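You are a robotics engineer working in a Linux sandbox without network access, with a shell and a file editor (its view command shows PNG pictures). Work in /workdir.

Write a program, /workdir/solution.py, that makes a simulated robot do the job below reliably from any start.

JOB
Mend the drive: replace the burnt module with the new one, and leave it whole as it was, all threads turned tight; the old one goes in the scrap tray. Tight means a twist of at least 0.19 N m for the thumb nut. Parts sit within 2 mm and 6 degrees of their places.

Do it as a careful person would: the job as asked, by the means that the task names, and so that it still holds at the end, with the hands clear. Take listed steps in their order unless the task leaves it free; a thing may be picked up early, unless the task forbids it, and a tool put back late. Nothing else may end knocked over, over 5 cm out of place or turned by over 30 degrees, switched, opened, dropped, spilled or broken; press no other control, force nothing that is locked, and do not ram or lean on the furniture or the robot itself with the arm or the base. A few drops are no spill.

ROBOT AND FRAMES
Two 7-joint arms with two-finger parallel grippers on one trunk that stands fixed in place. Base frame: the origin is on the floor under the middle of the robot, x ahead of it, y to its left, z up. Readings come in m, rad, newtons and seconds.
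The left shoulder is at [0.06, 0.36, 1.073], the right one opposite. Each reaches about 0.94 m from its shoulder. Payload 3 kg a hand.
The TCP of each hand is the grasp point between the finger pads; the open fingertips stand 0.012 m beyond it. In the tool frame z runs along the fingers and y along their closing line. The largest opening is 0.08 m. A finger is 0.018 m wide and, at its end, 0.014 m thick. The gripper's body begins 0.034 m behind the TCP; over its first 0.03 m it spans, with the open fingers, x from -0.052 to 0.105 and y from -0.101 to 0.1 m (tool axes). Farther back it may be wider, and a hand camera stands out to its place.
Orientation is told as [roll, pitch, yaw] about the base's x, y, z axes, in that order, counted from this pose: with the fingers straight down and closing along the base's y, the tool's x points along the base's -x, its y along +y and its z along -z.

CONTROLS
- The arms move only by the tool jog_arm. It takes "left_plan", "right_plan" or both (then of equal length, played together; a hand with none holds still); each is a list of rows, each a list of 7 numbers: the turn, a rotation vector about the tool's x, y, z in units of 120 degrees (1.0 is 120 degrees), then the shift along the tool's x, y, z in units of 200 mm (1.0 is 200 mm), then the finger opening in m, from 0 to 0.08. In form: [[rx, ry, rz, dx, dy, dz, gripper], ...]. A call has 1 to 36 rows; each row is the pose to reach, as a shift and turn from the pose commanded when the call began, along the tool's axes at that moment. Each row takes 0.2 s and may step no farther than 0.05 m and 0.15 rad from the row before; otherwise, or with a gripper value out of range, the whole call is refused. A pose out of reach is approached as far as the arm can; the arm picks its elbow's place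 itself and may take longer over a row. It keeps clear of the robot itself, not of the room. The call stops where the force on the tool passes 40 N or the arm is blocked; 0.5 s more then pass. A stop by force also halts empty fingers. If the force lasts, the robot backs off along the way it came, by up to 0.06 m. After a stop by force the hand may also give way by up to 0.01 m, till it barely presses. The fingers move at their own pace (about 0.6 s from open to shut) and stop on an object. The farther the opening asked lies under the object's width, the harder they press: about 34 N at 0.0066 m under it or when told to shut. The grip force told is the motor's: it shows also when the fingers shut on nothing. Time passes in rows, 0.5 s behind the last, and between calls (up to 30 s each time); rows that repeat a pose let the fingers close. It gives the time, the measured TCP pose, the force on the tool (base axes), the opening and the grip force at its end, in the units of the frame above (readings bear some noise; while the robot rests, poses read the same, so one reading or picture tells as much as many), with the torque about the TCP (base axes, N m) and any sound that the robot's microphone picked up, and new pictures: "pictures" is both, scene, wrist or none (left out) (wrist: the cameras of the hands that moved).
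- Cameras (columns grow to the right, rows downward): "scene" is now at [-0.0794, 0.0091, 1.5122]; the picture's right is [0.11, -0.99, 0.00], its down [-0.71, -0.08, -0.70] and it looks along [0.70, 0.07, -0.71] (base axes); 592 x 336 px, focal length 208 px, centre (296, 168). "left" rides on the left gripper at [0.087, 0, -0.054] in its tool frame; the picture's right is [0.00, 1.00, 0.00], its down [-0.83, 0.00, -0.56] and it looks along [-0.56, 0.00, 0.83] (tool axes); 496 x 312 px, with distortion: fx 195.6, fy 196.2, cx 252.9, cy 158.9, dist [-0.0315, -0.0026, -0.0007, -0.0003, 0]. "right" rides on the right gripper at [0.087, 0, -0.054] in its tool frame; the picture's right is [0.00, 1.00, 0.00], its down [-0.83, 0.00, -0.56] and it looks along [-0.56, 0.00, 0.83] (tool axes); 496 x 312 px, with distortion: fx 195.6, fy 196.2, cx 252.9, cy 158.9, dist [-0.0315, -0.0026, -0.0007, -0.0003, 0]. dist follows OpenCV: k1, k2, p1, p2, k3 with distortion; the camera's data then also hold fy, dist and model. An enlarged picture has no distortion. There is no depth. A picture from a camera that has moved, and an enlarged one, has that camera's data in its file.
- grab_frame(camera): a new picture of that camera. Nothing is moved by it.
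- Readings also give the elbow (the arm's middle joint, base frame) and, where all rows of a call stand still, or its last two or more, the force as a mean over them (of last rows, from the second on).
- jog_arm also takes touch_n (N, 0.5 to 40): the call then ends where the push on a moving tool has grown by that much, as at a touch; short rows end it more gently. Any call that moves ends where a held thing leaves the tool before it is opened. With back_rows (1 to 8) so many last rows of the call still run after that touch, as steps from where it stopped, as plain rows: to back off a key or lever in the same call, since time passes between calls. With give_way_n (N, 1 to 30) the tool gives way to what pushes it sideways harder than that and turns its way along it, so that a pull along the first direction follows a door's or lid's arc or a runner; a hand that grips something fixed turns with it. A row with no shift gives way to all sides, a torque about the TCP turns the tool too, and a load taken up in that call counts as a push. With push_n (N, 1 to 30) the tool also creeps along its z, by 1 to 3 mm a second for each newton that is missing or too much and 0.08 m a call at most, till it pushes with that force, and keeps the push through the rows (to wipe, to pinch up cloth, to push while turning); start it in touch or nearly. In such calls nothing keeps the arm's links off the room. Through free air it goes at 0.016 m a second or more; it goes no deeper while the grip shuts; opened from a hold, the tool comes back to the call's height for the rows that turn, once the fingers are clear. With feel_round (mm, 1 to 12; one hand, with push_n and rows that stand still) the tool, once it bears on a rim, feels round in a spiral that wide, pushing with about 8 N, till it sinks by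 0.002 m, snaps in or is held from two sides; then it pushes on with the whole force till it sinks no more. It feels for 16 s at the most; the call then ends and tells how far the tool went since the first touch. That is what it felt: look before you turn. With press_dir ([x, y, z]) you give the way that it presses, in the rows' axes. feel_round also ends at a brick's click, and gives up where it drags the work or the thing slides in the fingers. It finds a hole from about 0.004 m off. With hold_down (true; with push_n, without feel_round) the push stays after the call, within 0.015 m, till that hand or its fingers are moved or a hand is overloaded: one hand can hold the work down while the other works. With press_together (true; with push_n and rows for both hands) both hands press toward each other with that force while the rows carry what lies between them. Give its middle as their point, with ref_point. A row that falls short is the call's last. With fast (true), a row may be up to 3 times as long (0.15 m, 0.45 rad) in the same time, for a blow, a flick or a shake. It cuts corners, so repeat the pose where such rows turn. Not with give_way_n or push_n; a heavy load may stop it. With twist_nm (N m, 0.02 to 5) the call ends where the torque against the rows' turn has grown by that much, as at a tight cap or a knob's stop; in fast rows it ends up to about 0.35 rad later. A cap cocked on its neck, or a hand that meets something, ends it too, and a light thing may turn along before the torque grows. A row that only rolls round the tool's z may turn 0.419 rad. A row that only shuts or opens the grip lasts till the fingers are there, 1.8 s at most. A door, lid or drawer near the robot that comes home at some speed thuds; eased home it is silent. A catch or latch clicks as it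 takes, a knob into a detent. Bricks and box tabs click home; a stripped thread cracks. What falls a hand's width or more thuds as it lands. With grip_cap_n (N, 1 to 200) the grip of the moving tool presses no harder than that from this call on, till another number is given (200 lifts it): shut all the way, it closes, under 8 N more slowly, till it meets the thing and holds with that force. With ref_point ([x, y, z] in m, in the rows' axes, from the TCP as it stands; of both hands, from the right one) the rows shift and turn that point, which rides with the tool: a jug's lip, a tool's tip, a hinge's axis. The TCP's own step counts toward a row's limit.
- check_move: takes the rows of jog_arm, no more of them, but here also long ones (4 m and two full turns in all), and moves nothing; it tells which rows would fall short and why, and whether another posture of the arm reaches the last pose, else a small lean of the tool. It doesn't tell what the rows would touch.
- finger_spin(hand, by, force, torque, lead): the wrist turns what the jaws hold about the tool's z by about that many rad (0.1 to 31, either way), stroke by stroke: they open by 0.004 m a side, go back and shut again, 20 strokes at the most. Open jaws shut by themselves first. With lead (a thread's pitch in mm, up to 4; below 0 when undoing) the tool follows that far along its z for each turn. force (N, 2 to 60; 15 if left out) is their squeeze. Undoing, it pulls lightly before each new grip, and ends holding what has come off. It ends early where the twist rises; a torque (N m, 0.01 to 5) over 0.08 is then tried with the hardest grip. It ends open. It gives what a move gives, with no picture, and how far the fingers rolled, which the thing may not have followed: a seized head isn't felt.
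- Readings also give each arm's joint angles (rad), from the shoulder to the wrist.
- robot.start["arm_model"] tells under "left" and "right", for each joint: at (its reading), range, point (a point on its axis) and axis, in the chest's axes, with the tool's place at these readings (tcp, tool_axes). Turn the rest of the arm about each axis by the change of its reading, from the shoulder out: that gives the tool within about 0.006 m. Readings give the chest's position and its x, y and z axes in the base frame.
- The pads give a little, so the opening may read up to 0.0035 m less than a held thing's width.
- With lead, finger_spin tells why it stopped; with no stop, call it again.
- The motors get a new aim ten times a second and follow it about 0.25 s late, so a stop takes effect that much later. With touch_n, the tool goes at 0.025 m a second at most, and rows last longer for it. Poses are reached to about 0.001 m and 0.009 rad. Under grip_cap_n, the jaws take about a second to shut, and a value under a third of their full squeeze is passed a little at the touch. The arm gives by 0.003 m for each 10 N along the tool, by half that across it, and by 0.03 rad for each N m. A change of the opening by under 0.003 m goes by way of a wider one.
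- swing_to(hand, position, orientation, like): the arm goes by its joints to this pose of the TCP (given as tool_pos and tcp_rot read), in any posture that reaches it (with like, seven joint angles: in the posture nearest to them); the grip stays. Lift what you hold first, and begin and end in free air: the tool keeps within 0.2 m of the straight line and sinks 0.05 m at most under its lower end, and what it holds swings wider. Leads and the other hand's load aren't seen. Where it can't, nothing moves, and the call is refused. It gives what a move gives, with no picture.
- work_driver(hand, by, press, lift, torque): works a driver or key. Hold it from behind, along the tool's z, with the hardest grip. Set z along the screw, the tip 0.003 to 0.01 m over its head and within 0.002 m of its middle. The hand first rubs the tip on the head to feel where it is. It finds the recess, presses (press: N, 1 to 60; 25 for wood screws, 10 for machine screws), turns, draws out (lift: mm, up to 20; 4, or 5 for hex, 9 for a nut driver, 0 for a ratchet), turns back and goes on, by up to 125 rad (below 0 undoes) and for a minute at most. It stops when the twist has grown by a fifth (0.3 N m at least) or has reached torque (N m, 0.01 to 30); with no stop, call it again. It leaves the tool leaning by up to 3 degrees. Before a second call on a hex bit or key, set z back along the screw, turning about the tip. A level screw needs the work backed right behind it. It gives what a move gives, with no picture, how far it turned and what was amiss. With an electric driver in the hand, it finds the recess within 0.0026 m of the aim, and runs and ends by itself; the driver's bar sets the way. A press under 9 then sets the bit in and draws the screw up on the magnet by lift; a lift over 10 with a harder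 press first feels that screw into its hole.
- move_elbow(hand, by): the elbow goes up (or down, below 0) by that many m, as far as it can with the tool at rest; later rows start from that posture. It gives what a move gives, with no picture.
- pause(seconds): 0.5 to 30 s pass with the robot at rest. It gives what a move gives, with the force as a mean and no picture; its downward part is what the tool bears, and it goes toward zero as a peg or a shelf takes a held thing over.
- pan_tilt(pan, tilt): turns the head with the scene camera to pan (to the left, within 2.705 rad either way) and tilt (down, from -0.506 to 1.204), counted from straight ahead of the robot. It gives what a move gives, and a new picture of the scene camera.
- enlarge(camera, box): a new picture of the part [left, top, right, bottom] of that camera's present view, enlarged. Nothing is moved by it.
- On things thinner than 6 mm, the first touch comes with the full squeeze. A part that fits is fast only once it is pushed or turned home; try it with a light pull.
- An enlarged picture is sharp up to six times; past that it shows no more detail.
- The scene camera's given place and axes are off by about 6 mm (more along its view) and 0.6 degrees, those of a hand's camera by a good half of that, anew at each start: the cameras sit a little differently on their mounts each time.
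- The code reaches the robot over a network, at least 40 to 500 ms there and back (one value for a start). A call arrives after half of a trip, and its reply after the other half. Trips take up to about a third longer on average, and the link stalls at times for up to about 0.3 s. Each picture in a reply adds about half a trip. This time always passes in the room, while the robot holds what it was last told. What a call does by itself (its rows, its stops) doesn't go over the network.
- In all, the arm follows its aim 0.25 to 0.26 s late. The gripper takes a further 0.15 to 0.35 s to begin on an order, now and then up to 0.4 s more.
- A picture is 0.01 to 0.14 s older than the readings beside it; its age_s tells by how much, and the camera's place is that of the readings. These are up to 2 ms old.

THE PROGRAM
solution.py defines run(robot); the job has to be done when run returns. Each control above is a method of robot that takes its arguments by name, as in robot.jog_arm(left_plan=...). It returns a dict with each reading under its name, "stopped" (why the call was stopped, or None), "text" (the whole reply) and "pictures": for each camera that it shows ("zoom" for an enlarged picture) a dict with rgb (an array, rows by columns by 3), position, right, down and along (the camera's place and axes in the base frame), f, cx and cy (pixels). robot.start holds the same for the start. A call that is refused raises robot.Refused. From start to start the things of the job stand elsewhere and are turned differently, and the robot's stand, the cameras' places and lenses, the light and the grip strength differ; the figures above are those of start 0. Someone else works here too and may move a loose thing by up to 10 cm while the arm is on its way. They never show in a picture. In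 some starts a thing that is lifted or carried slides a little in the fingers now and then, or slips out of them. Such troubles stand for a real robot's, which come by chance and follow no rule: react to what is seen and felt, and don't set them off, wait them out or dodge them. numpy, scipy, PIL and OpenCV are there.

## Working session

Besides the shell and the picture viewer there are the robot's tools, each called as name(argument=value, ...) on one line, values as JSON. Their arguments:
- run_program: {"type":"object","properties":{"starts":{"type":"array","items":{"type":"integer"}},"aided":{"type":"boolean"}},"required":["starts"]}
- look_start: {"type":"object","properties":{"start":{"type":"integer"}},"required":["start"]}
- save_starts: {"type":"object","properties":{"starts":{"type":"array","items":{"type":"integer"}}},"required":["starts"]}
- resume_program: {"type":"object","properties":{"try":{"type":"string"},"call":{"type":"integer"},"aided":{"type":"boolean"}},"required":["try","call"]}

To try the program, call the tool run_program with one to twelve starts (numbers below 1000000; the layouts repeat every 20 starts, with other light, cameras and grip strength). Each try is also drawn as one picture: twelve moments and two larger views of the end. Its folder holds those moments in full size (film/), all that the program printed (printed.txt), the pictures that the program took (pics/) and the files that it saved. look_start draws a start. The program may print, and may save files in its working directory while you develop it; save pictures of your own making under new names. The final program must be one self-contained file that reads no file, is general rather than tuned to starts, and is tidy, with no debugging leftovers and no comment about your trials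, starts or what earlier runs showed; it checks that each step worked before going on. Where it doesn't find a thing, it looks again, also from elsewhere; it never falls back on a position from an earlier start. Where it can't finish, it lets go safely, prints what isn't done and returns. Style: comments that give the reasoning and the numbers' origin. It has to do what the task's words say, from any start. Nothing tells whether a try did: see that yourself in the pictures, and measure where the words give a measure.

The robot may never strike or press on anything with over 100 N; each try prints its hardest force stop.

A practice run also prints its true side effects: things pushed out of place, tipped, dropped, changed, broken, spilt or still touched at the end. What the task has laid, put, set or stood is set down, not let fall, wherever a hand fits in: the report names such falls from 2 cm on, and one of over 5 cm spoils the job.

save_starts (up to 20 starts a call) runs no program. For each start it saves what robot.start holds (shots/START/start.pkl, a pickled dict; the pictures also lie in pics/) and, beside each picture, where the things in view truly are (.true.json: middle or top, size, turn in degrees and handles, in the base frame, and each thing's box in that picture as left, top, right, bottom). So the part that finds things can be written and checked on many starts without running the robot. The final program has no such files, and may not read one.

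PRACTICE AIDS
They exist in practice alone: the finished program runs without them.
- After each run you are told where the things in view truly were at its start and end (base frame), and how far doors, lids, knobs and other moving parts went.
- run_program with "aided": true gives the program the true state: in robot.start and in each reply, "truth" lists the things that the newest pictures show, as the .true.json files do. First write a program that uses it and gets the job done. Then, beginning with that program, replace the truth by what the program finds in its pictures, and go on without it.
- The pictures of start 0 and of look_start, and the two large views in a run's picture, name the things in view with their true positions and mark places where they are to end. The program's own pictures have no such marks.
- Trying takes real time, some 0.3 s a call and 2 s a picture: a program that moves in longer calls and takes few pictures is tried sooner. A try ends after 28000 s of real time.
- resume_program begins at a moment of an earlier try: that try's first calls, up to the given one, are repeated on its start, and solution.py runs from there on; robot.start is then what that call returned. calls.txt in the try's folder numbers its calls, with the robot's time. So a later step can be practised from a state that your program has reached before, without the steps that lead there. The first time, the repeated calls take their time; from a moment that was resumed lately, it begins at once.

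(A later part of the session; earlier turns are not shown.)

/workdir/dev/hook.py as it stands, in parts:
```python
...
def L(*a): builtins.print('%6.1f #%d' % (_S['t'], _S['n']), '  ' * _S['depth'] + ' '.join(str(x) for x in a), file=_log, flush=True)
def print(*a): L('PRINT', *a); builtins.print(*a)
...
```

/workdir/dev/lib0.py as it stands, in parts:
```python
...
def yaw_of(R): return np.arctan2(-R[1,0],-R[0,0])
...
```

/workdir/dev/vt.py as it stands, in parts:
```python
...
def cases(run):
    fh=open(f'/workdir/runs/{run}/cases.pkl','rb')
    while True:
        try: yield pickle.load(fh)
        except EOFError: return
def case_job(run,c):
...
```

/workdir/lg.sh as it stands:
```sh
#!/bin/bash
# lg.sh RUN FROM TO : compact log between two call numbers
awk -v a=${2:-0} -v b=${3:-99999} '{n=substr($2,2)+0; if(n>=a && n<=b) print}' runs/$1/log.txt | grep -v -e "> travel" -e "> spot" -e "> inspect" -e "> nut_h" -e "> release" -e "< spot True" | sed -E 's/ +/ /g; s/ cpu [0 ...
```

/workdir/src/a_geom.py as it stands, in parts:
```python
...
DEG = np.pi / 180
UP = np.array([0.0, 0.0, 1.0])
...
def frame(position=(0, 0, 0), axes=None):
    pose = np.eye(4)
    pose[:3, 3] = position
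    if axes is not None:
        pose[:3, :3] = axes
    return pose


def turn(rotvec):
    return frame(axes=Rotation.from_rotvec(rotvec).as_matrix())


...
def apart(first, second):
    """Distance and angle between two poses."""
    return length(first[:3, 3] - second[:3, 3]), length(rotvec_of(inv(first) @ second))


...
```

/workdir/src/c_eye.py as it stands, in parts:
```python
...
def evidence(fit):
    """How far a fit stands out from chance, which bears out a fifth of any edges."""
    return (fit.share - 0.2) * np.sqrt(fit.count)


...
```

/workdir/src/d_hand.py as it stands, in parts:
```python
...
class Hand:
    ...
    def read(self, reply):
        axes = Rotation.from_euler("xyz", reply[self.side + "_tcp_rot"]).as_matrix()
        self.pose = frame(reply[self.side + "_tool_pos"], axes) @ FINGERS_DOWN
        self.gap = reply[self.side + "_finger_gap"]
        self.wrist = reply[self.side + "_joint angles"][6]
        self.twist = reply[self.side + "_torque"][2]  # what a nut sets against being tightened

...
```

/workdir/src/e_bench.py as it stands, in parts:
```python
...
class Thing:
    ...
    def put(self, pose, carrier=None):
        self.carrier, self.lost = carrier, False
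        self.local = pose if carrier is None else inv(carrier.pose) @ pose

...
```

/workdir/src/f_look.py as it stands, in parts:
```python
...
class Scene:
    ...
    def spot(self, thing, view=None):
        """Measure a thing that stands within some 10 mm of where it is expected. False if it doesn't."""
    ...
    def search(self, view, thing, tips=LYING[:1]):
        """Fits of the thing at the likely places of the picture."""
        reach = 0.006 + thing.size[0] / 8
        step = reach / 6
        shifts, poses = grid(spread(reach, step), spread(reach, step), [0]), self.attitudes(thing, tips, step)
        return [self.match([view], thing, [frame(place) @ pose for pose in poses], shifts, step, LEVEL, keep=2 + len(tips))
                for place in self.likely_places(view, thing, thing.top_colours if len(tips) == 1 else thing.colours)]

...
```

View /workdir/v/a112.png

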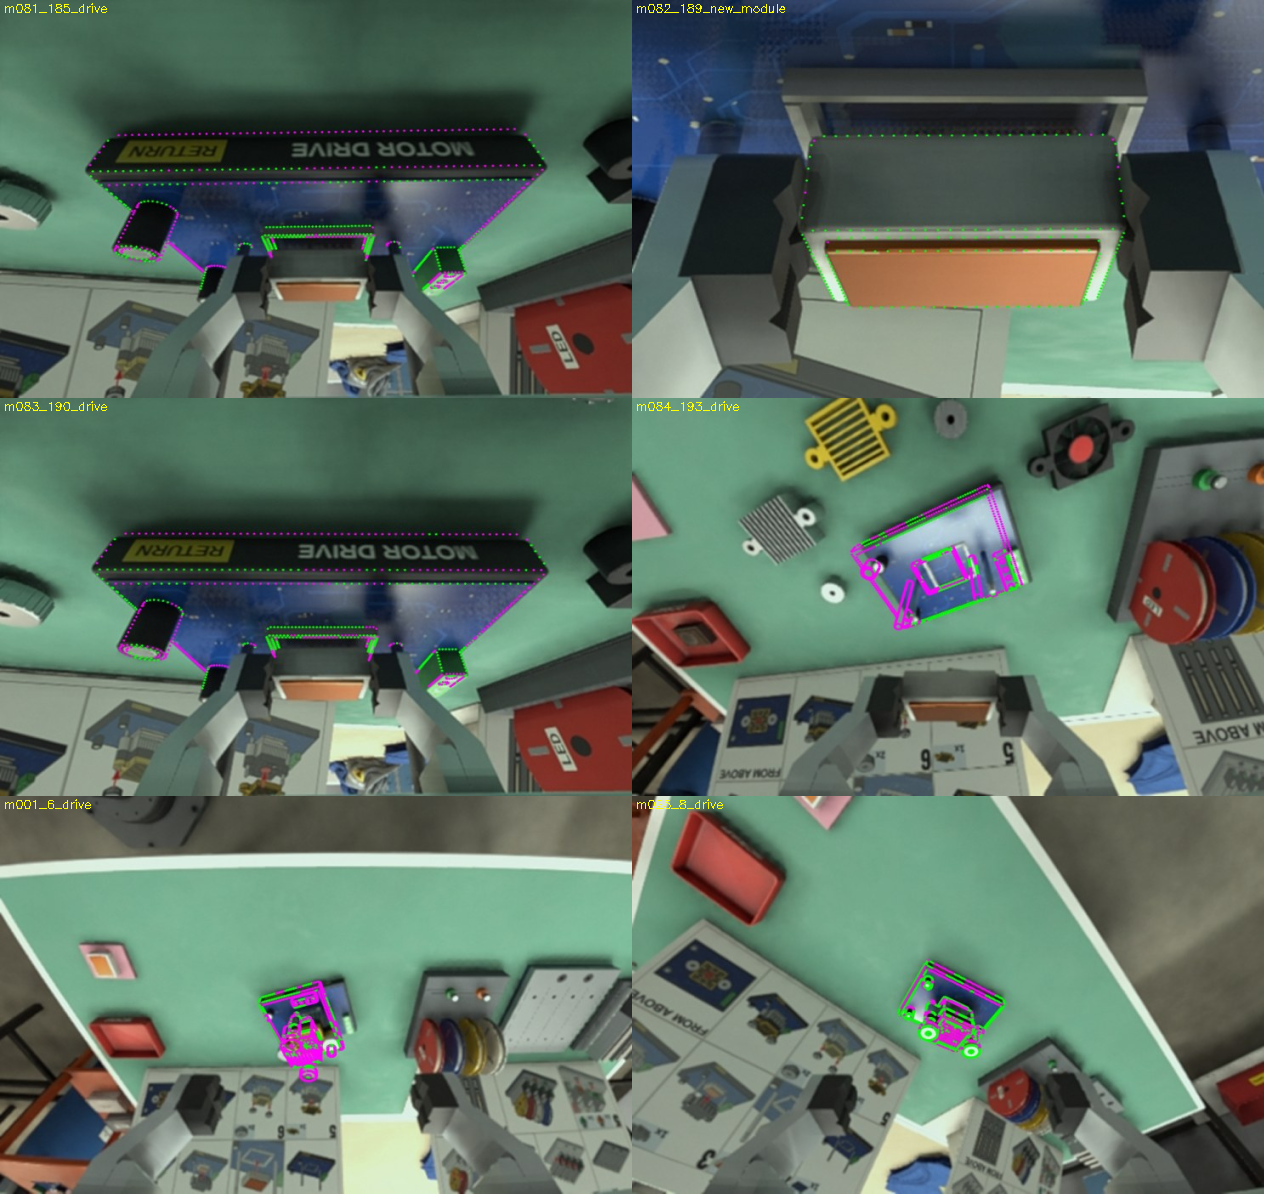

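```bash
cd /workdir; cat > dev/t30.py <<'EOF'
import re,glob,numpy as np,collections
rx=re.compile(r'match (m\d+)_(\d+)_(\S+) ([\d.]+) n(\d+) e(-?[\d.]+) \((\S+) (\S+) (\S+) y(\S+) t(\S+)\)')
low=collections.defaultdict(list)
for d in sorted(glob.glob('runs/03[6-8]_*')+glob.glob('runs/04*_*')):
    try: L=open(d+'/log.txt').read().split('\n')
    except: continue
    for i,l in enumerate(L):
        m=rx.search(l)
        if not m: continue
        nxt=L[i+1]
        if '< spot' in nxt or '< nut_height' in nxt or '< held' in nxt:
            kind=nxt.split('< ')[1].split()[0]
            s,n,e=float(m[4]),int(m[5]),float(m[6])
            low[(kind,m[3])].append((s,e,n,d[5:]+':'+m[1], 'False' in nxt or 'None' in nxt))
for k,v in sorted(low.items()):
    v.sort()
    print(k,len(v),'median %.2f'%np.median([x[0] for x in v]))
    print('    ',' '.join('%.2f/e%.1f%s(%s)'%(x[0],x[1],'X' if x[4] else '',x[3].replace('_start','.')) for x in v if x[0]<0.48)[:900])
EOF
python dev/t30.py
```

```text
('held', 'burnt_module') 50 median 0.77
     
('held', 'fan') 103 median 0.71
     
('held', 'finger_guard') 99 median 0.74
     
('held', 'first_nut') 111 median 0.67
     
('held', 'heat_sink') 110 median 0.64
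     
('held', 'new_module') 113 median 0.77
     
('held', 'second_nut') 111 median 0.67
     
('nut_height', 'first_nut') 276 median 0.60
     0.45/e2.4(038.26:m099) 0.47/e2.6(038.26:m087)
('nut_height', 'second_nut') 239 median 0.62
     
('spot', 'burnt_module') 48 median 0.66
     
('spot', 'drive') 941 median 0.63
     0.39/e4.3X(040.112:m096) 0.41/e4.8X(040.112:m083) 0.41/e4.9X(040.112:m109) 0.41/e5.2X(040.112:m135) 0.42/e5.1X(040.112:m122) 0.42/e5.2(040.112:m079) 0.42/e5.3(040.112:m094) 0.42/e5.3(040.113:m060) 0.43/e5.5(040.117:m054) 0.43/e5.6(038.30:m054) 0.44/e5.5(038.28:m058) 0.44/e5.6(038.28:m060) 0.44/e5.7(040.112:m081) 0.44/e5.7(040.112:m146) 0.44/e5.9(040.112:m107) 0.44/e5.9(040.113:m056) 0.45/e5.8(040.112:m133) 0.45/e5.9(040.112:m077) 0.45/e6.0(040.113:m062) 0.45/e8.7(040.118:m103) 0.46/e6.3(038.35:m080) 0.46/e6.5(040.113:m064)
('spot', 'fan') 73 median 0.72
     
('spot', 'finger_guard') 93 median 0.81
     0.26/e1.4X(038.39:m104) 0.41/e4.6X(038.35:m112)
('spot', 'first_nut') 24 median 0.68
     0.00/e-1.9X(040.117:m077)
('spot', 'heat_sink') 74 median 0.57
     0.13/e-1.3X(040.109:m057) 0.45/e5.0(040.117:m057) 0.45/e5.1(036.9:m088) 0.45/e5.2(040.113:m067) 0.46/e5.1(038.39:m095) 0.46/e5.4(038.26:m056) 0.47/e5.4(040.117:m062) 0.47/e5.4(038.39:m090) 0.47/e5.5(038.35:m042)
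('spot', 'new_module') 55 median 0.76
     0.47/e3.8(040.112:m103)
('spot', 'scrap_tray') 77 median 0.66
     0.46/e3.5(038.35:m061)
('spot', 'second_nut') 27 median 0.69
     
```

```bash
cd /workdir; for d in runs/038_* runs/040_*; do echo -n "$d: "; awk '/> fit /{if(n!="")printf "%s:%d ",n,c; n=$5; c=0} /> line_up/{c++} /> screw_on/{if(n!="")printf "%s:%d ",n,c; n=""}' $d/log.txt; grep "< mount" $d/log.txt | sed -E 's/.*mount//; s/ +/ /g' | cut -c1-50; done
```

```text
runs/038_start23: new:1 heat:1 fan:1 finger:1  [-1.5 3.8 -2.2] [ 0.28 -0.25 0.62] (768.4 138.1 7
runs/038_start25: new:1 heat:1 fan:1 finger:1  [-0.6 -0.4 6.2] [ 0.15 -0.29 0. ] (744.5 137.6 74
runs/038_start26: new:1 heat:1 fan:2 finger:2  [ 1.5 1.3 -4.4] [-0.19 0.24 0.38] (666.9 53.9 740
runs/038_start28: new:2 heat:2 fan:1 finger:1  [ 3.5 -1.4 4.9] [ 0.23 -0.27 0.02] (770.1 65.5 74
runs/038_start30: new:1 heat:1 fan:2 finger:2  [-3.4 1.8 8.2] [0.24 0.15 0.01] (701.4 68.7 740.0
runs/038_start31: new:1 heat:1 fan:1 finger:1  [ 0.9 1.9 -2.5] [-0.35 -0.24 -0.19] (597.1 69.6 7
runs/038_start35: new:1 heat:0 heat:1 fan:1 finger:1  [ 2.9 1.7 -0.6] [ 0.03 0.08 -0.01] (582.2 4.6 740
runs/038_start39: new:1 heat:0 heat:0 heat:0 heat:1 fan:1 finger:1  [ 2.2 -1.7 -2.7] [0.28 0.34 0.12] (774.2 65.6 740
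runs/040_start100: new:1 heat:1 fan:1 finger:1  [ 1.1 2.4 -1.7] [ 0.17 -0.29 0.09] (812.8 94.6 74
runs/040_start101: new:1 heat:2 fan:1 finger:1  [-2.1 1.8 1.6] [-0.13 0.37 -0.22] (649.8 240.9 74
runs/040_start102: new:2 heat:2 fan:2 finger:1  [-0.9 0.5 1. ] [ 0.36 0.49 -0.25] (660.1 193.6 74
runs/040_start104: new:0 new:1 heat:1 fan:1 finger:1  [-1.4 -1.5 0.3] [ 0.13 -0.02 -0.37] (662.6 245.3 
runs/040_start107: new:0 new:1 heat:2 fan:1 finger:1  [-1.9 -0.8 2.8] [ 0.02 -0.05 -0.05] (640.8 216.3 
runs/040_start109: new:1 heat:1 fan:1 finger:1  [ 1.1 0.4 -0. ] [ 0.15 -0.2 0.12] (702.2 78.1 740
runs/040_start112: new:3 new:2 new:2 new:2 new:2 new:1 heat:1 fan:1 finger:1  [ 1.4 -0.4 -1.7] [0.04 0.41 0.19] (743.8 96.4 740
runs/040_start113: new:6 heat:2 fan:1 finger:1  [2. 0.7 4.2] [-0.15 0.28 -0.12] (637.3 193.4 740.
runs/040_start114: new:1 heat:1 fan:1 finger:1  [ 3.7 -0.9 -1.8] [ 0.34 -0.38 0.08] (765.3 197.5 
runs/040_start116: new:1 heat:1 fan:1 finger:1  [-2.2 5. -1.9] [ 0.17 -0.09 -0.2 ] (690.4 109.2 7
runs/040_start117: new:2 heat:1 fan:1 finger:2  [ 3.1 -1.7 -1.8] [-0.18 -0.12 0.09] (681.6 118.6 
runs/040_start118: new:1 heat:1 fan:1 finger:1  [2.6 1.5 5.3] [-0.23 -0.26 0.03] (680.8 115.0 740
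```

```bash
cd /workdir; cat > dev/t31.py <<'EOF'
import re,glob,numpy as np,sys
rx=re.compile(r'match (m\d+)_(\d+)_(\S+) ([\d.]+) n(\d+) e(-?[\d.]+) \((\S+) (\S+) (\S+) y(\S+) t(\S+)\)')
for d in sorted(sum((glob.glob('runs/%s_*'%r) for r in sys.argv[1:]),[])):
    L=open(d+'/log.txt').read().split('\n')
    idx=[i for i,l in enumerate(L) if '> fit new module' in l][-1]
    end=[i for i,l in enumerate(L) if '> check_seated new module' in l][-1]
    P=lambda l: np.array([float(x) for x in re.search(r'\((\S+) (\S+) (\S+) y(\S+) t',l).groups()])
    hi=[P(l) for l in L[:idx] if '< spot True' in l and 'drive' in L[L.index(l)-1]][-1]
    after=[P(l) for l in L[end:] if '< spot True' in l][:2]
    out=[]
    ax=np.array([-np.sin(hi[3]*np.pi/180),np.cos(hi[3]*np.pi/180)])  # drive y
    if ax@(hi[:2]-(60,360))<0: ax=-ax
    ay=np.array([-ax[1],ax[0]])
    f=lambda v:'(%.1f %.1f)'%(v[:2]@ax,v[:2]@ay)
    for i in range(idx,end):
        l=L[i]
        if '< spot True' in l and 'drive' in L[i-1]: out.append('low'+f(P(l)-hi))
        if "'touch_n': 10" in l and 'g0.0' in l:
            p=np.array([float(x) for x in re.search(r'-> \[\s*(\S+)\s+(\S+)\s+(\S+?)\s*\]',l).groups()]); out.append('hand%s z%.1f'%(f(p[:2]-hi[:2]),p[2]))
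        if '< held' in l: off=re.search(r'grip \[\s*(\S+)',l)[1]
    print(d[5:],'off',off,' '.join(out),'| after drive',f(after[0]-hi),'mod',f(after[1]-hi))
EOF
python dev/t31.py 038 040
```

```text
038_start23 off 1.4 low(0.0 0.0) hand(-18.0 0.2) z778.8 | after drive (0.2 -0.2) mod (-0.3 0.0)
038_start25 off 1.5 low(0.4 0.3) hand(-18.4 -0.4) z778.1 | after drive (-0.0 0.5) mod (-0.5 0.3)
038_start26 off 0.3 low(-0.2 0.4) hand(-17.6 0.2) z778.8 | after drive (-0.1 0.4) mod (-0.8 0.5)
038_start28 off 1.1 low(3.5 1.7) low(3.3 1.9) hand(-15.4 2.2) z781.9 low(1.0 1.0) hand(-18.0 0.4) z778.1 | after drive (0.1 0.3) mod (-0.0 0.6)
038_start30 off 1.8 low(0.6 0.1) hand(-18.5 0.3) z778.8 | after drive (-0.2 0.2) mod (-0.8 0.0)
038_start31 off 0.7 low(-0.2 -0.4) hand(-18.7 0.2) z778.4 | after drive (-0.1 -0.5) mod (-0.3 -0.5)
038_start35 off 0.5 low(-0.3 -0.5) hand(-18.7 -0.4) z777.9 | after drive (-1.0 0.2) mod (-1.4 -0.1)
038_start39 off 1.8 low(-0.4 0.0) hand(-18.7 -0.3) z778.3 | after drive (-0.2 0.1) mod (-0.8 -0.4)
040_start100 off 1.9 low(0.2 -0.1) hand(-19.0 -0.6) z778.7 | after drive (-0.3 -0.1) mod (-1.0 -0.4)
040_start101 off 1.1 low(0.3 0.1) hand(-17.6 -0.2) z778.3 | after drive (0.3 -0.1) mod (-0.4 0.3)
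040_start102 off 0.8 low(-0.9 0.1) hand(20.6 0.9) z782.4 low(-1.6 0.3) low(-1.3 0.3) hand(17.6 -0.2) z778.4 | after drive (-0.2 -0.1) mod (-0.0 -0.4)
040_start104 off 1.3 low(0.5 -0.1) low(-0.1 0.2) hand(-18.5 0.4) z778.4 | after drive (-0.2 -0.2) mod (-0.3 -0.5)
040_start107 off 1.3 low(1.0 1.2) low(0.1 0.6) hand(-18.9 0.4) z778.1 | after drive (0.3 0.4) mod (-0.3 0.6)
040_start109 off 1.9 low(-0.3 -0.1) hand(-19.0 0.3) z779.2 | after drive (0.4 -0.1) mod (-0.0 -0.6)
040_start112 off 1.3 low(0.6 -0.0) hand(-19.6 -0.0) z778.6 | after drive (0.4 -0.0) mod (0.3 -2.6)
040_start113 off 1.4 low(0.6 0.1) hand(21.3 -0.7) z782.4 low(0.1 0.1) hand(19.2 -0.8) z781.4 low(0.4 0.1) hand(20.5 -0.6) z782.4 low(-0.3 -0.1) hand(19.0 2.6) z782.4 low(0.1 0.2) hand(20.6 -0.3) z782.6 low(0.1 0.1) hand(18.5 0.1) z778.5 | after drive (0.3 0.2) mod (0.7 0.3)
040_start114 off 1.2 low(-0.3 0.3) hand(-19.2 0.1) z778.8 | after drive (-0.3 0.1) mod (-0.9 -0.2)
040_start116 off 1.6 low(-0.0 0.3) hand(-18.9 0.6) z778.2 | after drive (-0.4 -0.1) mod (-1.2 0.1)
040_start117 off 0.8 low(0.3 -0.0) hand(-16.9 -0.3) z780.9 low(0.5 -0.1) hand(-17.9 -0.4) z778.3 | after drive (0.1 0.3) mod (-0.2 0.1)
040_start118 off 0.8 low(-0.2 0.0) hand(-17.9 0.1) z778.1 | after drive (0.1 -0.0) mod (-0.5 -0.1)
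```

```bash
cd /workdir; n=$(grep "> fit new module" runs/040_start113/log.txt | head -1 | awk '{print substr($2,2)}'); ./lg.sh 040_start113 $((n+10)) $((n+62)) | grep -v "match\|< held" | cut -c1-150; grep -c . runs/040_start113/log.txt
```

```text
367.5 #175 jog n4 rz0.00 d [-5. 0. -16.3] g0.0 {'touch_n': 8} -> [425.8 -3.8 784.3] j7 -1.67 gap 38.8 F [-0.6, 0.7, -0.1] Tz 0.04 
372.7 #177 jog n21 rz0.82 d [318.1 110.4 -110.] g0.0 -> [715.4 202.6 795.7] j7 -2.70 gap 38.8 F [0.0, -0.2, -0.3] Tz 0.01 
374.6 #179 jog n4 rz0.01 d [-49.1 0.9 19.6] g0.0 -> [662.6 198.1 791.] j7 -2.68 gap 38.8 F [-0.1, 0.1, -0.3] Tz 0.02 
374.6 #179 > line_up
376.5 #182 jog n1 rz-0.00 d [-5.5 0.8 5.9] g0.0 -> [654.5 197.2 788.6] j7 -2.67 gap 38.8 F [0.5, -0.1, 0.3] Tz 0.01 
377.3 #183 jog n1 rz-0.00 d [1.9 0.6 1.6] g0.0 -> [655.5 195.7 785.5] j7 -2.65 gap 38.8 F [0.6, -0.5, -0.6] Tz -0.01 
378.1 #184 jog n1 rz0.01 d [0.2 -0.9 -1.1] g0.0 -> [656.5 196.6 786.9] j7 -2.67 gap 38.8 F [1.3, 0.0, -0.6] Tz -0.01 
380.2 #185 jog n6 rz-0.00 d [2. -0.2 8.1] g0.0 {'touch_n': 10} -> [657.4 195.5 782.4] j7 -2.66 gap 38.8 F [0.1, 0.2, -0.2] Tz -0.02 TOUCH6ged by as mu
381.2 #186 jog n2 rz-0.00 d [-1.8 0. -5.9] g0.0 -> [656. 196.9 789.4] j7 -2.66 gap 38.8 F [0.4, -0.2, -1.4] Tz 0.0 
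381.2 #186 > line_up
383.1 #189 jog n1 rz0.00 d [-0.1 0.1 2.9] g0.0 -> [655. 196.7 786.3] j7 -2.67 gap 38.8 F [-0.3, 0.3, -0.5] Tz 0.03 
384.9 #190 jog n6 rz-0.01 d [2.7 -0. 7.3] g0.0 {'touch_n': 10} -> [655.3 195.3 781.4] j7 -2.66 gap 38.8 F [-4.6, 0.0, 6.1] Tz -0.11 
385.9 #191 jog n2 rz-0.00 d [-2.1 0.1 -6.8] g0.0 -> [655.8 194.8 786.5] j7 -2.66 gap 38.8 F [0.8, 0.1, 0.1] Tz -0.02 
385.9 #191 > line_up
387.9 #194 jog n1 rz0.00 d [-0.4 -2.1 -0.1] g0.0 -> [655.4 197.3 787.] j7 -2.66 gap 38.8 F [-0.4, 0.2, -0.8] Tz -0.01 
388.7 #195 jog n1 rz0.00 d [0.3 0.5 0.4] g0.0 -> [656. 196.6 785.5] j7 -2.67 gap 38.8 F [-0.6, -0.2, -0.1] Tz -0.02 
389.5 #196 jog n1 rz-0.01 d [-0.7 -0.2 -0.8] g0.0 -> [656. 196.9 786.7] j7 -2.66 gap 38.8 F [-0.9, -0.4, -0.1] Tz 0.05 
390.3 #197 jog n1 rz0.00 d [-0.3 1.1 0.3] g0.0 -> [654.9 195.6 786.7] j7 -2.67 gap 38.8 F [0.2, 0.7, -0.6] Tz 0.0 
391.1 #198 jog n1 rz-0.01 d [0.8 -0.1 -0.] g0.0 -> [654.9 195.7 786.4] j7 -2.66 gap 38.8 F [-0.1, -0.6, 0.8] Tz 0.01 
391.9 #199 jog n1 rz0.00 d [0.7 -0. -0.3] g0.0 -> [656.1 197. 786.1] j7 -2.66 gap 38.8 F [-0.2, 0.8, -0.9] Tz -0.02 
393.7 #200 jog n6 rz0.00 d [1.8 1.2 7.4] g0.0 {'touch_n': 10} -> [656.6 195.6 782.4] j7 -2.66 gap 38.8 F [-1.3, 0.2, 8.5] Tz -0.02 
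394.7 #201 jog n2 rz-0.00 d [-1.8 0. -5.8] g0.0 -> [654.8 193.8 783.1] j7 -2.66 gap 38.8 F [-0.3, 1.0, -0.3] Tz -0.02 
394.7 #201 > line_up
396.6 #204 jog n1 rz-0.00 d [-1.4 -2.6 -2.6] g0.0 -> [654.4 196.9 786.7] j7 -2.67 gap 38.8 F [-0.1, -0.2, -1.7] Tz -0.02 
397.4 #205 jog n1 rz-0.00 d [-0. -0.6 0.4] g0.0 -> [654.4 198.4 785.4] j7 -2.67 gap 38.8 F [-0.6, 0.3, -1.1] Tz 0.03 
398.2 #206 jog n1 rz0.00 d [-0.5 1. -0.8] g0.0 -> [654.4 196.9 787.2] j7 -2.66 gap 38.8 F [-0.7, 0.0, 0.4] Tz -0.02 
399.1 #207 jog n1 rz0.00 d [0.1 -0.6 0.8] g0.0 -> [654.6 198. 787.2] j7 -2.67 gap 38.8 F [-0.4, -0.2, -0.1] Tz 0.02 
401.2 #208 jog n6 rz-0.01 d [2.2 0.4 8.6] g0.0 {'touch_n': 10} -> [654.8 198.6 782.4] j7 -2.66 gap 38.8 F [0.1, -0.2, 0.4] Tz -0.03 TOUCH6ged by as mu
402.2 #209 jog n2 rz-0.00 d [-1.8 0. -5.7] g0.0 -> [655.1 198.7 788.2] j7 -2.66 gap 38.8 F [-0.2, -0.3, 0.2] Tz -0.01 
402.2 #209 > line_up
403.9 #212 jog n1 rz0.00 d [0.6 1.9 1.7] g0.0 -> [655. 196.7 786.9] j7 -2.66 gap 38.8 F [1.2, -0.1, -1.0] Tz 0.02 
404.7 #213 jog n1 rz-0.00 d [0.7 -0.1 0.1] g0.0 -> [655. 196.8 787.1] j7 -2.66 gap 38.8 F [-0.2, 0.6, -0.2] Tz -0.02 
405.5 #214 jog n1 rz-0.00 d [0.8 -0. 0.2] g0.0 -> [656.2 196.6 786.] j7 -2.66 gap 38.8 F [-0.9, 1.3, -0.4] Tz -0.03 
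406.3 #215 jog n1 rz-0.00 d [0.3 -0.3 -0.7] g0.0 -> [656.8 197.3 786.4] j7 -2.66 gap 38.8 F [0.0, -0.6, -0.6] Tz 0.01 
408.5 #216 jog n6 rz0.00 d [2.1 0.3 7.5] g0.0 {'touch_n': 10} -> [656.7 195.9 782.6] j7 -2.66 gap 38.8 F [-0.4, -0.1, 0.1] Tz 0.0 TOUCH6ged by as much
409.5 #217 jog n2 rz-0.00 d [-1.8 0. -5.8] g0.0 -> [656.4 195.9 787.9] j7 -2.66 gap 38.8 F [-0.2, -0.4, -0.2] Tz 0.02 
409.5 #217 > line_up
411.2 #220 jog n1 rz0.00 d [-0.5 -0.9 1.7] g0.0 -> [654.5 197.6 787.9] j7 -2.66 gap 38.8 F [1.3, -0.5, 0.0] Tz -0.03 
412.1 #221 jog n1 rz0.00 d [1.2 0.9 1.1] g0.0 -> [655.8 195.8 785.6] j7 -2.67 gap 38.8 F [-0.3, -0.1, -0.5] Tz -0.01 
412.9 #222 jog n1 rz-0.01 d [-0.6 -1. -0.8] g0.0 -> [655.2 196.4 786.9] j7 -2.66 gap 38.8 F [-0.3, -0.8, -0.7] Tz -0.02 
413.7 #223 jog n1 rz0.00 d [-0.7 -0.4 0.6] g0.0 -> [654.7 197.9 786.1] j7 -2.66 gap 38.8 F [1.0, -0.7, 0.2] Tz -0.01 
414.5 #224 jog n1 rz0.00 d [-0.5 1.2 -0.2] g0.0 -> [654.9 196.6 786.] j7 -2.66 gap 38.8 F [0.4, 0.2, -1.1] Tz 0.04 
415.3 #225 jog n1 rz-0.01 d [-0.7 -0.1 -0.3] g0.0 -> [654. 196.5 786.9] j7 -2.66 gap 38.8 F [-0.2, 0.0, -0.9] Tz 0.0 
417.1 #226 jog n6 rz0.00 d [2.8 -0.2 7.9] g0.0 {'touch_n': 10} -> [654.5 196.1 778.5] j7 -2.66 gap 38.8 F [-2.9, -0.4, 2.1] Tz -0.07 
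418.1 #227 jog n2 rz0.00 d [0.4 -0.6 1.5] g0.0 {'touch_n': 6} -> [654.4 196.3 778.4] j7 -2.66 gap 38.8 F [-2.5, -1.2, 4.2] Tz -0.07 
896
```

```bash
cd /workdir; head -50 dev/t24.py; echo ......; head -40 dev/t25.py; grep -B3 -A12 "m112_.*finger_guard" runs/038_start35/log.txt | cut -c1-170
```

```text
exec(open('/workdir/dev/vt.py').read())
import collections
for run in sorted(glob.glob('runs/02[6-9]_*')):
    run=run[5:]; D=collections.defaultdict(list)
    for c in cases(run):
        if c['things'][c['thing']][0]=='hand' and c['truth'] and c['fit'][0]>0.42:
            name=c['name'].split('_',2)[2]; h={'nut':15,'module':14,'sink':24,'fan':15,'guard':10}[name.split('_')[-1]]*MM
            est=carry(inv(c['hand']),carry(c['fit'][2],UP*h/2)); tru=carry(inv(c['hand']),np.array(c['truth']['centre'])+UP*(0.0004 if 'nut' in name else 0))
            D[name.split('_')[-1]].append(np.r_[tru,est-tru]*1e3)
    print(run,' | '.join('%s n%d e%s'%(k,len(v),np.round(np.mean(v,0)[3:],1)) for k,v in D.items()))
    print('      nut true x,z:',' '.join('%.1f,%.1f'%(a[0],a[2]) for a in D['nut']))
......
exec(open('/workdir/dev/vt.py').read())
import os
ims=[]
for run in sys.argv[1:]:
    n=min(int(f.split('_')[-1][:-4]) for f in glob.glob(f'runs/{run}/state_[0-9]*.pkl'))
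    job=restore(run,n); views={}
    for c in cases(run):
        if c['views'][0][0]>n: break
        if c['views'][0][0] not in views:
            v=case_job(run,c)[1][0]; v.mount=job.mount; views[c['views'][0][0]]=v
    views=list(views.values()); old=job.bench.strangers.copy(); t=time.process_time()
    job.bench.see_strangers(views,job.bodies()); print(run,len(views),time.process_time()-t)
    b=job.bench
    im=np.dstack([(old>0)*120+b.top*20,b.mat*120+b.top*40,(b.strangers>0)*200]).astype(np.uint8)
    ims.append(im[130:640,80:500])
    if run=='033_start9':
        c=[c for c in cases(run) if c['name'].startswith('m045')][0]; set_things(job,c['things']); job.hand.pose=c['hand']; nut=job.nuts[0]; nut.put(c['fit'][2])
        t=time.process_time(); g,w=job.loose_grip(nut); p=nut.pose@g; print(P(p),w,np.arcsin(-p[2,0])/DEG,nut.rest(g)[0],P(nut.rest(g)[1]@g),P(nut.rest(g)[2]),time.process_time()-t)
        nut.put(nut.pose,None); job.hand.pose=p; job.hand.gap=0.014; nut.put(nut.pose,job.hand); print('park',P(job.parking_place()))
sheet(ims,3)
 636.0 #290     > travel
 639.7 #291       jog n6 rz0.00 d [144.6 -49.2  82.6] g80.0  -> [670.4 131.7 797.8] j7 -2.04 gap 80.2 F [0.3, 0.1, -0.7] Tz 0.0  
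 639.7 #292     > spot finger guard
 639.7 #292       match m112_292_finger_guard 0.41 n489 e4.6 (667.3 133.0 740.0 y-138.0 t0.0) ERR [ 8.3 -9.   0. ] y0.0 tilt 0 cpu 0.4
 639.7 #292     < spot False (670.4 130.0 740.0 y-144.3 t0.0) ERR [ 11.4 -12.    0. ] y-6.3 tilt 0
 639.7 #292     > seek finger guard
 639.7 #292       > travel
 644.0 #293         jog n15 rz-1.60 d [  -1.6  -29.  -141.8] g80.0  -> [651.4 153.  941.4] j7 -0.61 gap 80.2 F [0.6, -0.1, -0.1] Tz -0.01  
 644.0 #294       > spot drive
 644.0 #294         match m113_294_drive 0.51 n994 e9.8 (582.2 5.8 740.0 y-143.9 t0.0) ERR [ 0.2 -0.2  0. ] y0.1 tilt 0 cpu 0.9
 644.0 #294       < spot True (582.2 5.5 740.0 y-144.1 t0.0) ERR [ 0.2 -0.5  0. ] y-0.1 tilt 0
 644.0 #294       match m114_294_finger_guard 0.70 n444 e10.6 (659.4 142.6 740.0 y41.9 t0.0) ERR [0.4 0.6 0. ] y-0.1 tilt 0 cpu 2.4
 644.0 #295       match m115_295_finger_guard 0.31 n537 e2.5 (661.0 142.5 744.4 y-139.2 t10.5) ERR [ 1.8 -0.4  4.3] y-1.2 tilt 0 cpu 0.2
 644.0 #295       match m116_295_finger_guard 0.79 n519 e13.6 (659.4 142.6 740.0 y42.0 t0.0) ERR [0.4 0.6 0. ] y0.0 tilt 0 cpu 2.6
 644.0 #295       > confirm finger guard
 644.0 #295         > travel
```

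```bash
cd /workdir; cat dev/vt.py
```

```text
import pickle,numpy as np,cv2,glob,time,sys,json
exec(''.join(open(f).read() for f in sorted(glob.glob('/workdir/src/*.py'))))
def load(f): return pickle.load(open(f,'rb'))
def tpose(T,name,i=0):
    t=[t for t in T if t['name']==name and 'centre' in t][i]
    return standing((t['centre'][0],t['centre'][1],t['foot_top_z'][0]),np.radians(t['yaw']))
def draw(view,bodies,sc=2):
    im=cv2.resize(np.uint8(np.clip(view.rgb*255,0,255))[:,:,::-1],None,fx=sc,fy=sc,interpolation=cv2.INTER_CUBIC)
    P,T,_=view.edges(bodies)
    if len(P)<2: return im
    o,f=view.nearest_edges(P,view.normals(P,T),0.3*MM)
    for (u,v),w in zip((view.project(P)+0.5)*sc-0.5,f):
        cv2.circle(im,(int(u*16),int(v*16)),14 if sc>1 else 8,(0,255,0) if w>0.4 else (255,0,255),-1,cv2.LINE_AA,4)
    return im
def sheet(ims,cols,out='/workdir/v/a.png'):
    h=max(i.shape[0] for i in ims); w=max(i.shape[1] for i in ims)
    ims=[cv2.copyMakeBorder(i,0,h-i.shape[0],0,w-i.shape[1],0) for i in ims]
    ims=ims+[ims[0]*0]*(-len(ims)%cols)
    cv2.imwrite(out,np.vstack([np.hstack(ims[i:i+cols]) for i in range(0,len(ims),cols)]))
def whole():
    return [(drive_shape(),frame()),(module_shape(),frame((0,0,.020))),(sink_shape(),frame((0,0,.034))),(fan_shape(),frame((0,0,.058))),(guard_shape(),frame((0,0,.073))),(nut_shape(),frame((.036,0,.083))),(nut_shape(),frame((-.036,0,.083)))]
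class Fake: pass
def pic(run,n):
    calls=[int(l.split()[0]) for l in open(f'/workdir/runs/{run}/calls.txt') if 'enlarge' in l or 'grab_frame' in l]
    fs=[f for f in sorted(glob.glob(f'/workdir/runs/{run}/pics/*.json'),key=lambda f:int(f.split('/')[-1].split('_')[0])) if '/000_' not in f]
    f=fs[calls.index(n)-len(calls)]; p=json.load(open(f)); p['rgb']=cv2.imread(f[:-4]+'png')[:,:,::-1]; return p
def things_of(job): return [job.drive,job.tray,job.plate,*job.parts]
def set_things(job,L):
    for t,(c,local,lost) in zip(things_of(job),L): t.carrier,t.local,t.lost=None if c is None else job.hand if c=='hand' else things_of(job)[c],local,lost
def restore(run,n):
    s=load(f'/workdir/runs/{run}/state_{n}.pkl'); r=Fake(); r.start=load('/workdir/shots/0/start.pkl'); job=Job(r); job.lens=s['lens']
    job.mount,job.balance,job.offsets=s['mount'],s['balance'],s['offsets']; mean=np.mean(job.offsets,0); job.offset=frame(mean[:3,3],Rotation.from_matrix(mean[:3,:3]).as_matrix())
    job.bench.mat,job.bench.top,job.bench.strangers=s['mat'],s['top'],s['strangers']; set_things(job,s['things']); return job
def P(pose): return '(%.1f %.1f %.1f y%.1f t%.1f)'%(*(pose[:3,3]*1e3),yaw_of(pose)/DEG,tilt_of(pose)/DEG)
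def cases(run):
    fh=open(f'/workdir/runs/{run}/cases.pkl','rb')
    while True:
        try: yield pickle.load(fh)
        except EOFError: return
def case_job(run,c):
    r=Fake(); r.start=load('/workdir/shots/0/start.pkl'); job=Job(r); set_things(job,c['things']); job.hand.pose=c['hand']; job.balance=c['balance']
    views=[]
    for call,meta,mount,nh,hp,sol in c['views']:
        p=pic(run,call); v=View(dict(meta,rgb=p['rgb']),mount,c['balance'])
        if nh:
            s=Shape(); s.solids=sol; v.hand=[(s,hp)]
            if nh>1: v.hand.append((job.held.shape,job.held.pose))
        views.append(v)
    return job,views,things_of(job)[c['thing']]
```

```bash
cd /workdir; cat > dev/t32.py <<'EOF'
exec(open('/workdir/dev/vt.py').read())
import collections
rng=np.random.default_rng(int(sys.argv[1])); D=collections.defaultdict(list)
for run in sys.argv[2:]:
    per=collections.Counter()
    cs=[c for c in cases(run) if len(c['views'])==1 and len(c['a'][1])==121 and c['fit'][0]>0.38]
    rng.shuffle(cs)
    for c in cs:
        name=c['name'].split('_',2)[2].replace('first_','').replace('second_','')
        held=any(t[0]=='hand' for t in c['things'])
        key=name+('_held' if held and name=='drive' else '')
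        if per[key]>=2: continue
        per[key]+=1
        job,views,thing=case_job(run,c); true=c['fit'][2]; carrier=thing.carrier
        for k in range(5):
            a=rng.choice([rng.uniform(0,6.28),yaw_of(true)+rng.integers(4)*np.pi/2]); d=rng.uniform(0.012,0.035)
            p=frame((d*np.cos(a),d*np.sin(a),0))@true@turn(UP*rng.choice([0,rng.uniform(-0.4,0.4)]))
            thing.put(p,carrier); got=[]
            m=job.match; job.match=lambda *a,**k:(got.append(m(*a,**k)),got[-1])[1]
            job.spot(thing,views[0]); job.match=m; f=got[0]
            dd,aa=apart(f.pose,true)
            if dd>0.002 or (thing.symmetry and aa>3*DEG): D[key].append((f.share,evidence(f),dd*1e3,c['fit'][0]))
for k,v in D.items():
    v.sort(reverse=True); print(k,len(v),' '.join('%.2f/e%.1f/%.0fmm(t%.2f)'%x for x in v[:6]))
EOF
(python dev/t32.py 1 040_start112 040_start113 040_start100 040_start117 038_start28 038_start35 > /tmp/o1.txt 2>&1 & python dev/t32.py 2 040_start101 040_start102 040_start109 040_start118 038_start26 038_start30 > /tmp/o2.txt 2>&1; wait); cat /tmp/o1.txt; echo; cat /tmp/o2.txt
```

```text
drive_held 54 0.42/e6.0/12mm(t0.63) 0.41/e4.9/4mm(t0.44) 0.38/e4.7/20mm(t0.60) 0.38/e4.8/14mm(t0.60) 0.36/e3.7/29mm(t0.70) 0.35/e3.0/27mm(t0.44)
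finger_guard 57 0.59/e8.7/3mm(t0.82) 0.51/e6.2/8mm(t0.72) 0.51/e6.8/6mm(t0.80) 0.51/e5.7/12mm(t0.87) 0.48/e6.2/6mm(t0.76) 0.48/e6.0/9mm(t0.83)
burnt_module 48 0.62/e5.9/3mm(t0.65) 0.62/e5.8/3mm(t0.65) 0.59/e5.5/3mm(t0.65) 0.57/e5.1/3mm(t0.75) 0.51/e4.4/6mm(t0.65) 0.47/e3.7/3mm(t0.66)
new_module 56 0.66/e6.5/3mm(t0.80) 0.66/e6.5/3mm(t0.78) 0.58/e5.5/3mm(t0.74) 0.55/e4.9/3mm(t0.73) 0.54/e4.6/3mm(t0.70) 0.43/e3.3/7mm(t0.74)
drive 52 0.42/e7.6/4mm(t0.70) 0.41/e7.1/4mm(t0.58) 0.35/e4.9/13mm(t0.63) 0.35/e4.9/14mm(t0.58) 0.34/e4.5/24mm(t0.65) 0.34/e4.9/6mm(t0.69)
nut 41 0.27/e0.7/7mm(t0.74) 0.24/e0.4/7mm(t0.70) 0.22/e0.2/6mm(t0.70) 0.19/e-0.1/7mm(t0.64) 0.17/e-0.3/10mm(t0.66) 0.17/e-0.3/16mm(t0.70)
fan 47 0.25/e0.9/6mm(t0.74) 0.24/e0.7/8mm(t0.62) 0.23/e0.6/15mm(t0.73) 0.23/e0.6/5mm(t0.57) 0.23/e0.5/8mm(t0.62) 0.22/e0.4/9mm(t0.72)
heat_sink 50 0.51/e6.2/2mm(t0.48) 0.42/e4.6/3mm(t0.60) 0.41/e4.1/11mm(t0.61) 0.40/e3.9/11mm(t0.55) 0.39/e3.8/5mm(t0.55) 0.38/e3.6/6mm(t0.65)
scrap_tray 43 0.57/e5.0/17mm(t0.67) 0.57/e4.7/19mm(t0.67) 0.55/e4.5/22mm(t0.72) 0.54/e4.7/22mm(t0.62) 0.54/e4.3/21mm(t0.68) 0.53/e4.3/12mm(t0.69)

drive 56 0.38/e5.9/2mm(t0.60) 0.36/e4.3/6mm(t0.61) 0.35/e4.1/6mm(t0.61) 0.34/e4.9/10mm(t0.70) 0.32/e3.8/11mm(t0.68) 0.31/e3.6/8mm(t0.69)
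heat_sink 52 0.45/e4.8/2mm(t0.53) 0.44/e4.9/10mm(t0.61) 0.42/e4.3/9mm(t0.50) 0.41/e4.2/11mm(t0.60) 0.40/e4.2/5mm(t0.61) 0.40/e4.1/5mm(t0.51)
fan 50 0.35/e2.9/0mm(t0.78) 0.34/e2.8/0mm(t0.78) 0.34/e2.8/0mm(t0.74) 0.28/e1.6/14mm(t0.68) 0.27/e1.5/11mm(t0.68) 0.27/e1.3/8mm(t0.72)
finger_guard 58 0.59/e8.7/3mm(t0.84) 0.58/e8.4/3mm(t0.83) 0.55/e6.7/6mm(t0.85) 0.54/e6.4/8mm(t0.80) 0.54/e6.5/3mm(t0.68) 0.53/e6.4/6mm(t0.80)
drive_held 55 0.50/e8.2/4mm(t0.67) 0.45/e6.8/3mm(t0.69) 0.42/e6.1/10mm(t0.67) 0.39/e5.2/20mm(t0.67) 0.38/e4.9/31mm(t0.69) 0.38/e4.9/8mm(t0.70)
scrap_tray 39 0.62/e5.8/7mm(t0.70) 0.56/e4.6/26mm(t0.70) 0.56/e4.6/26mm(t0.70) 0.55/e4.8/9mm(t0.73) 0.55/e4.8/11mm(t0.68) 0.54/e4.7/25mm(t0.73)
new_module 51 0.62/e6.1/3mm(t0.72) 0.53/e4.7/5mm(t0.79) 0.47/e3.8/7mm(t0.76) 0.46/e3.7/7mm(t0.76) 0.43/e3.4/10mm(t0.75) 0.42/e3.1/10mm(t0.82)
burnt_module 57 0.62/e6.2/2mm(t0.65) 0.60/e5.9/3mm(t0.65) 0.59/e5.8/3mm(t0.64) 0.59/e5.5/2mm(t0.67) 0.59/e5.6/3mm(t0.64) 0.52/e4.3/3mm(t0.69)
nut 49 0.24/e0.4/7mm(t0.68) 0.23/e0.3/6mm(t0.65) 0.23/e0.3/6mm(t0.70) 0.22/e0.2/7mm(t0.70) 0.22/e0.1/8mm(t0.74) 0.21/e0.1/7mm(t0.72)
```

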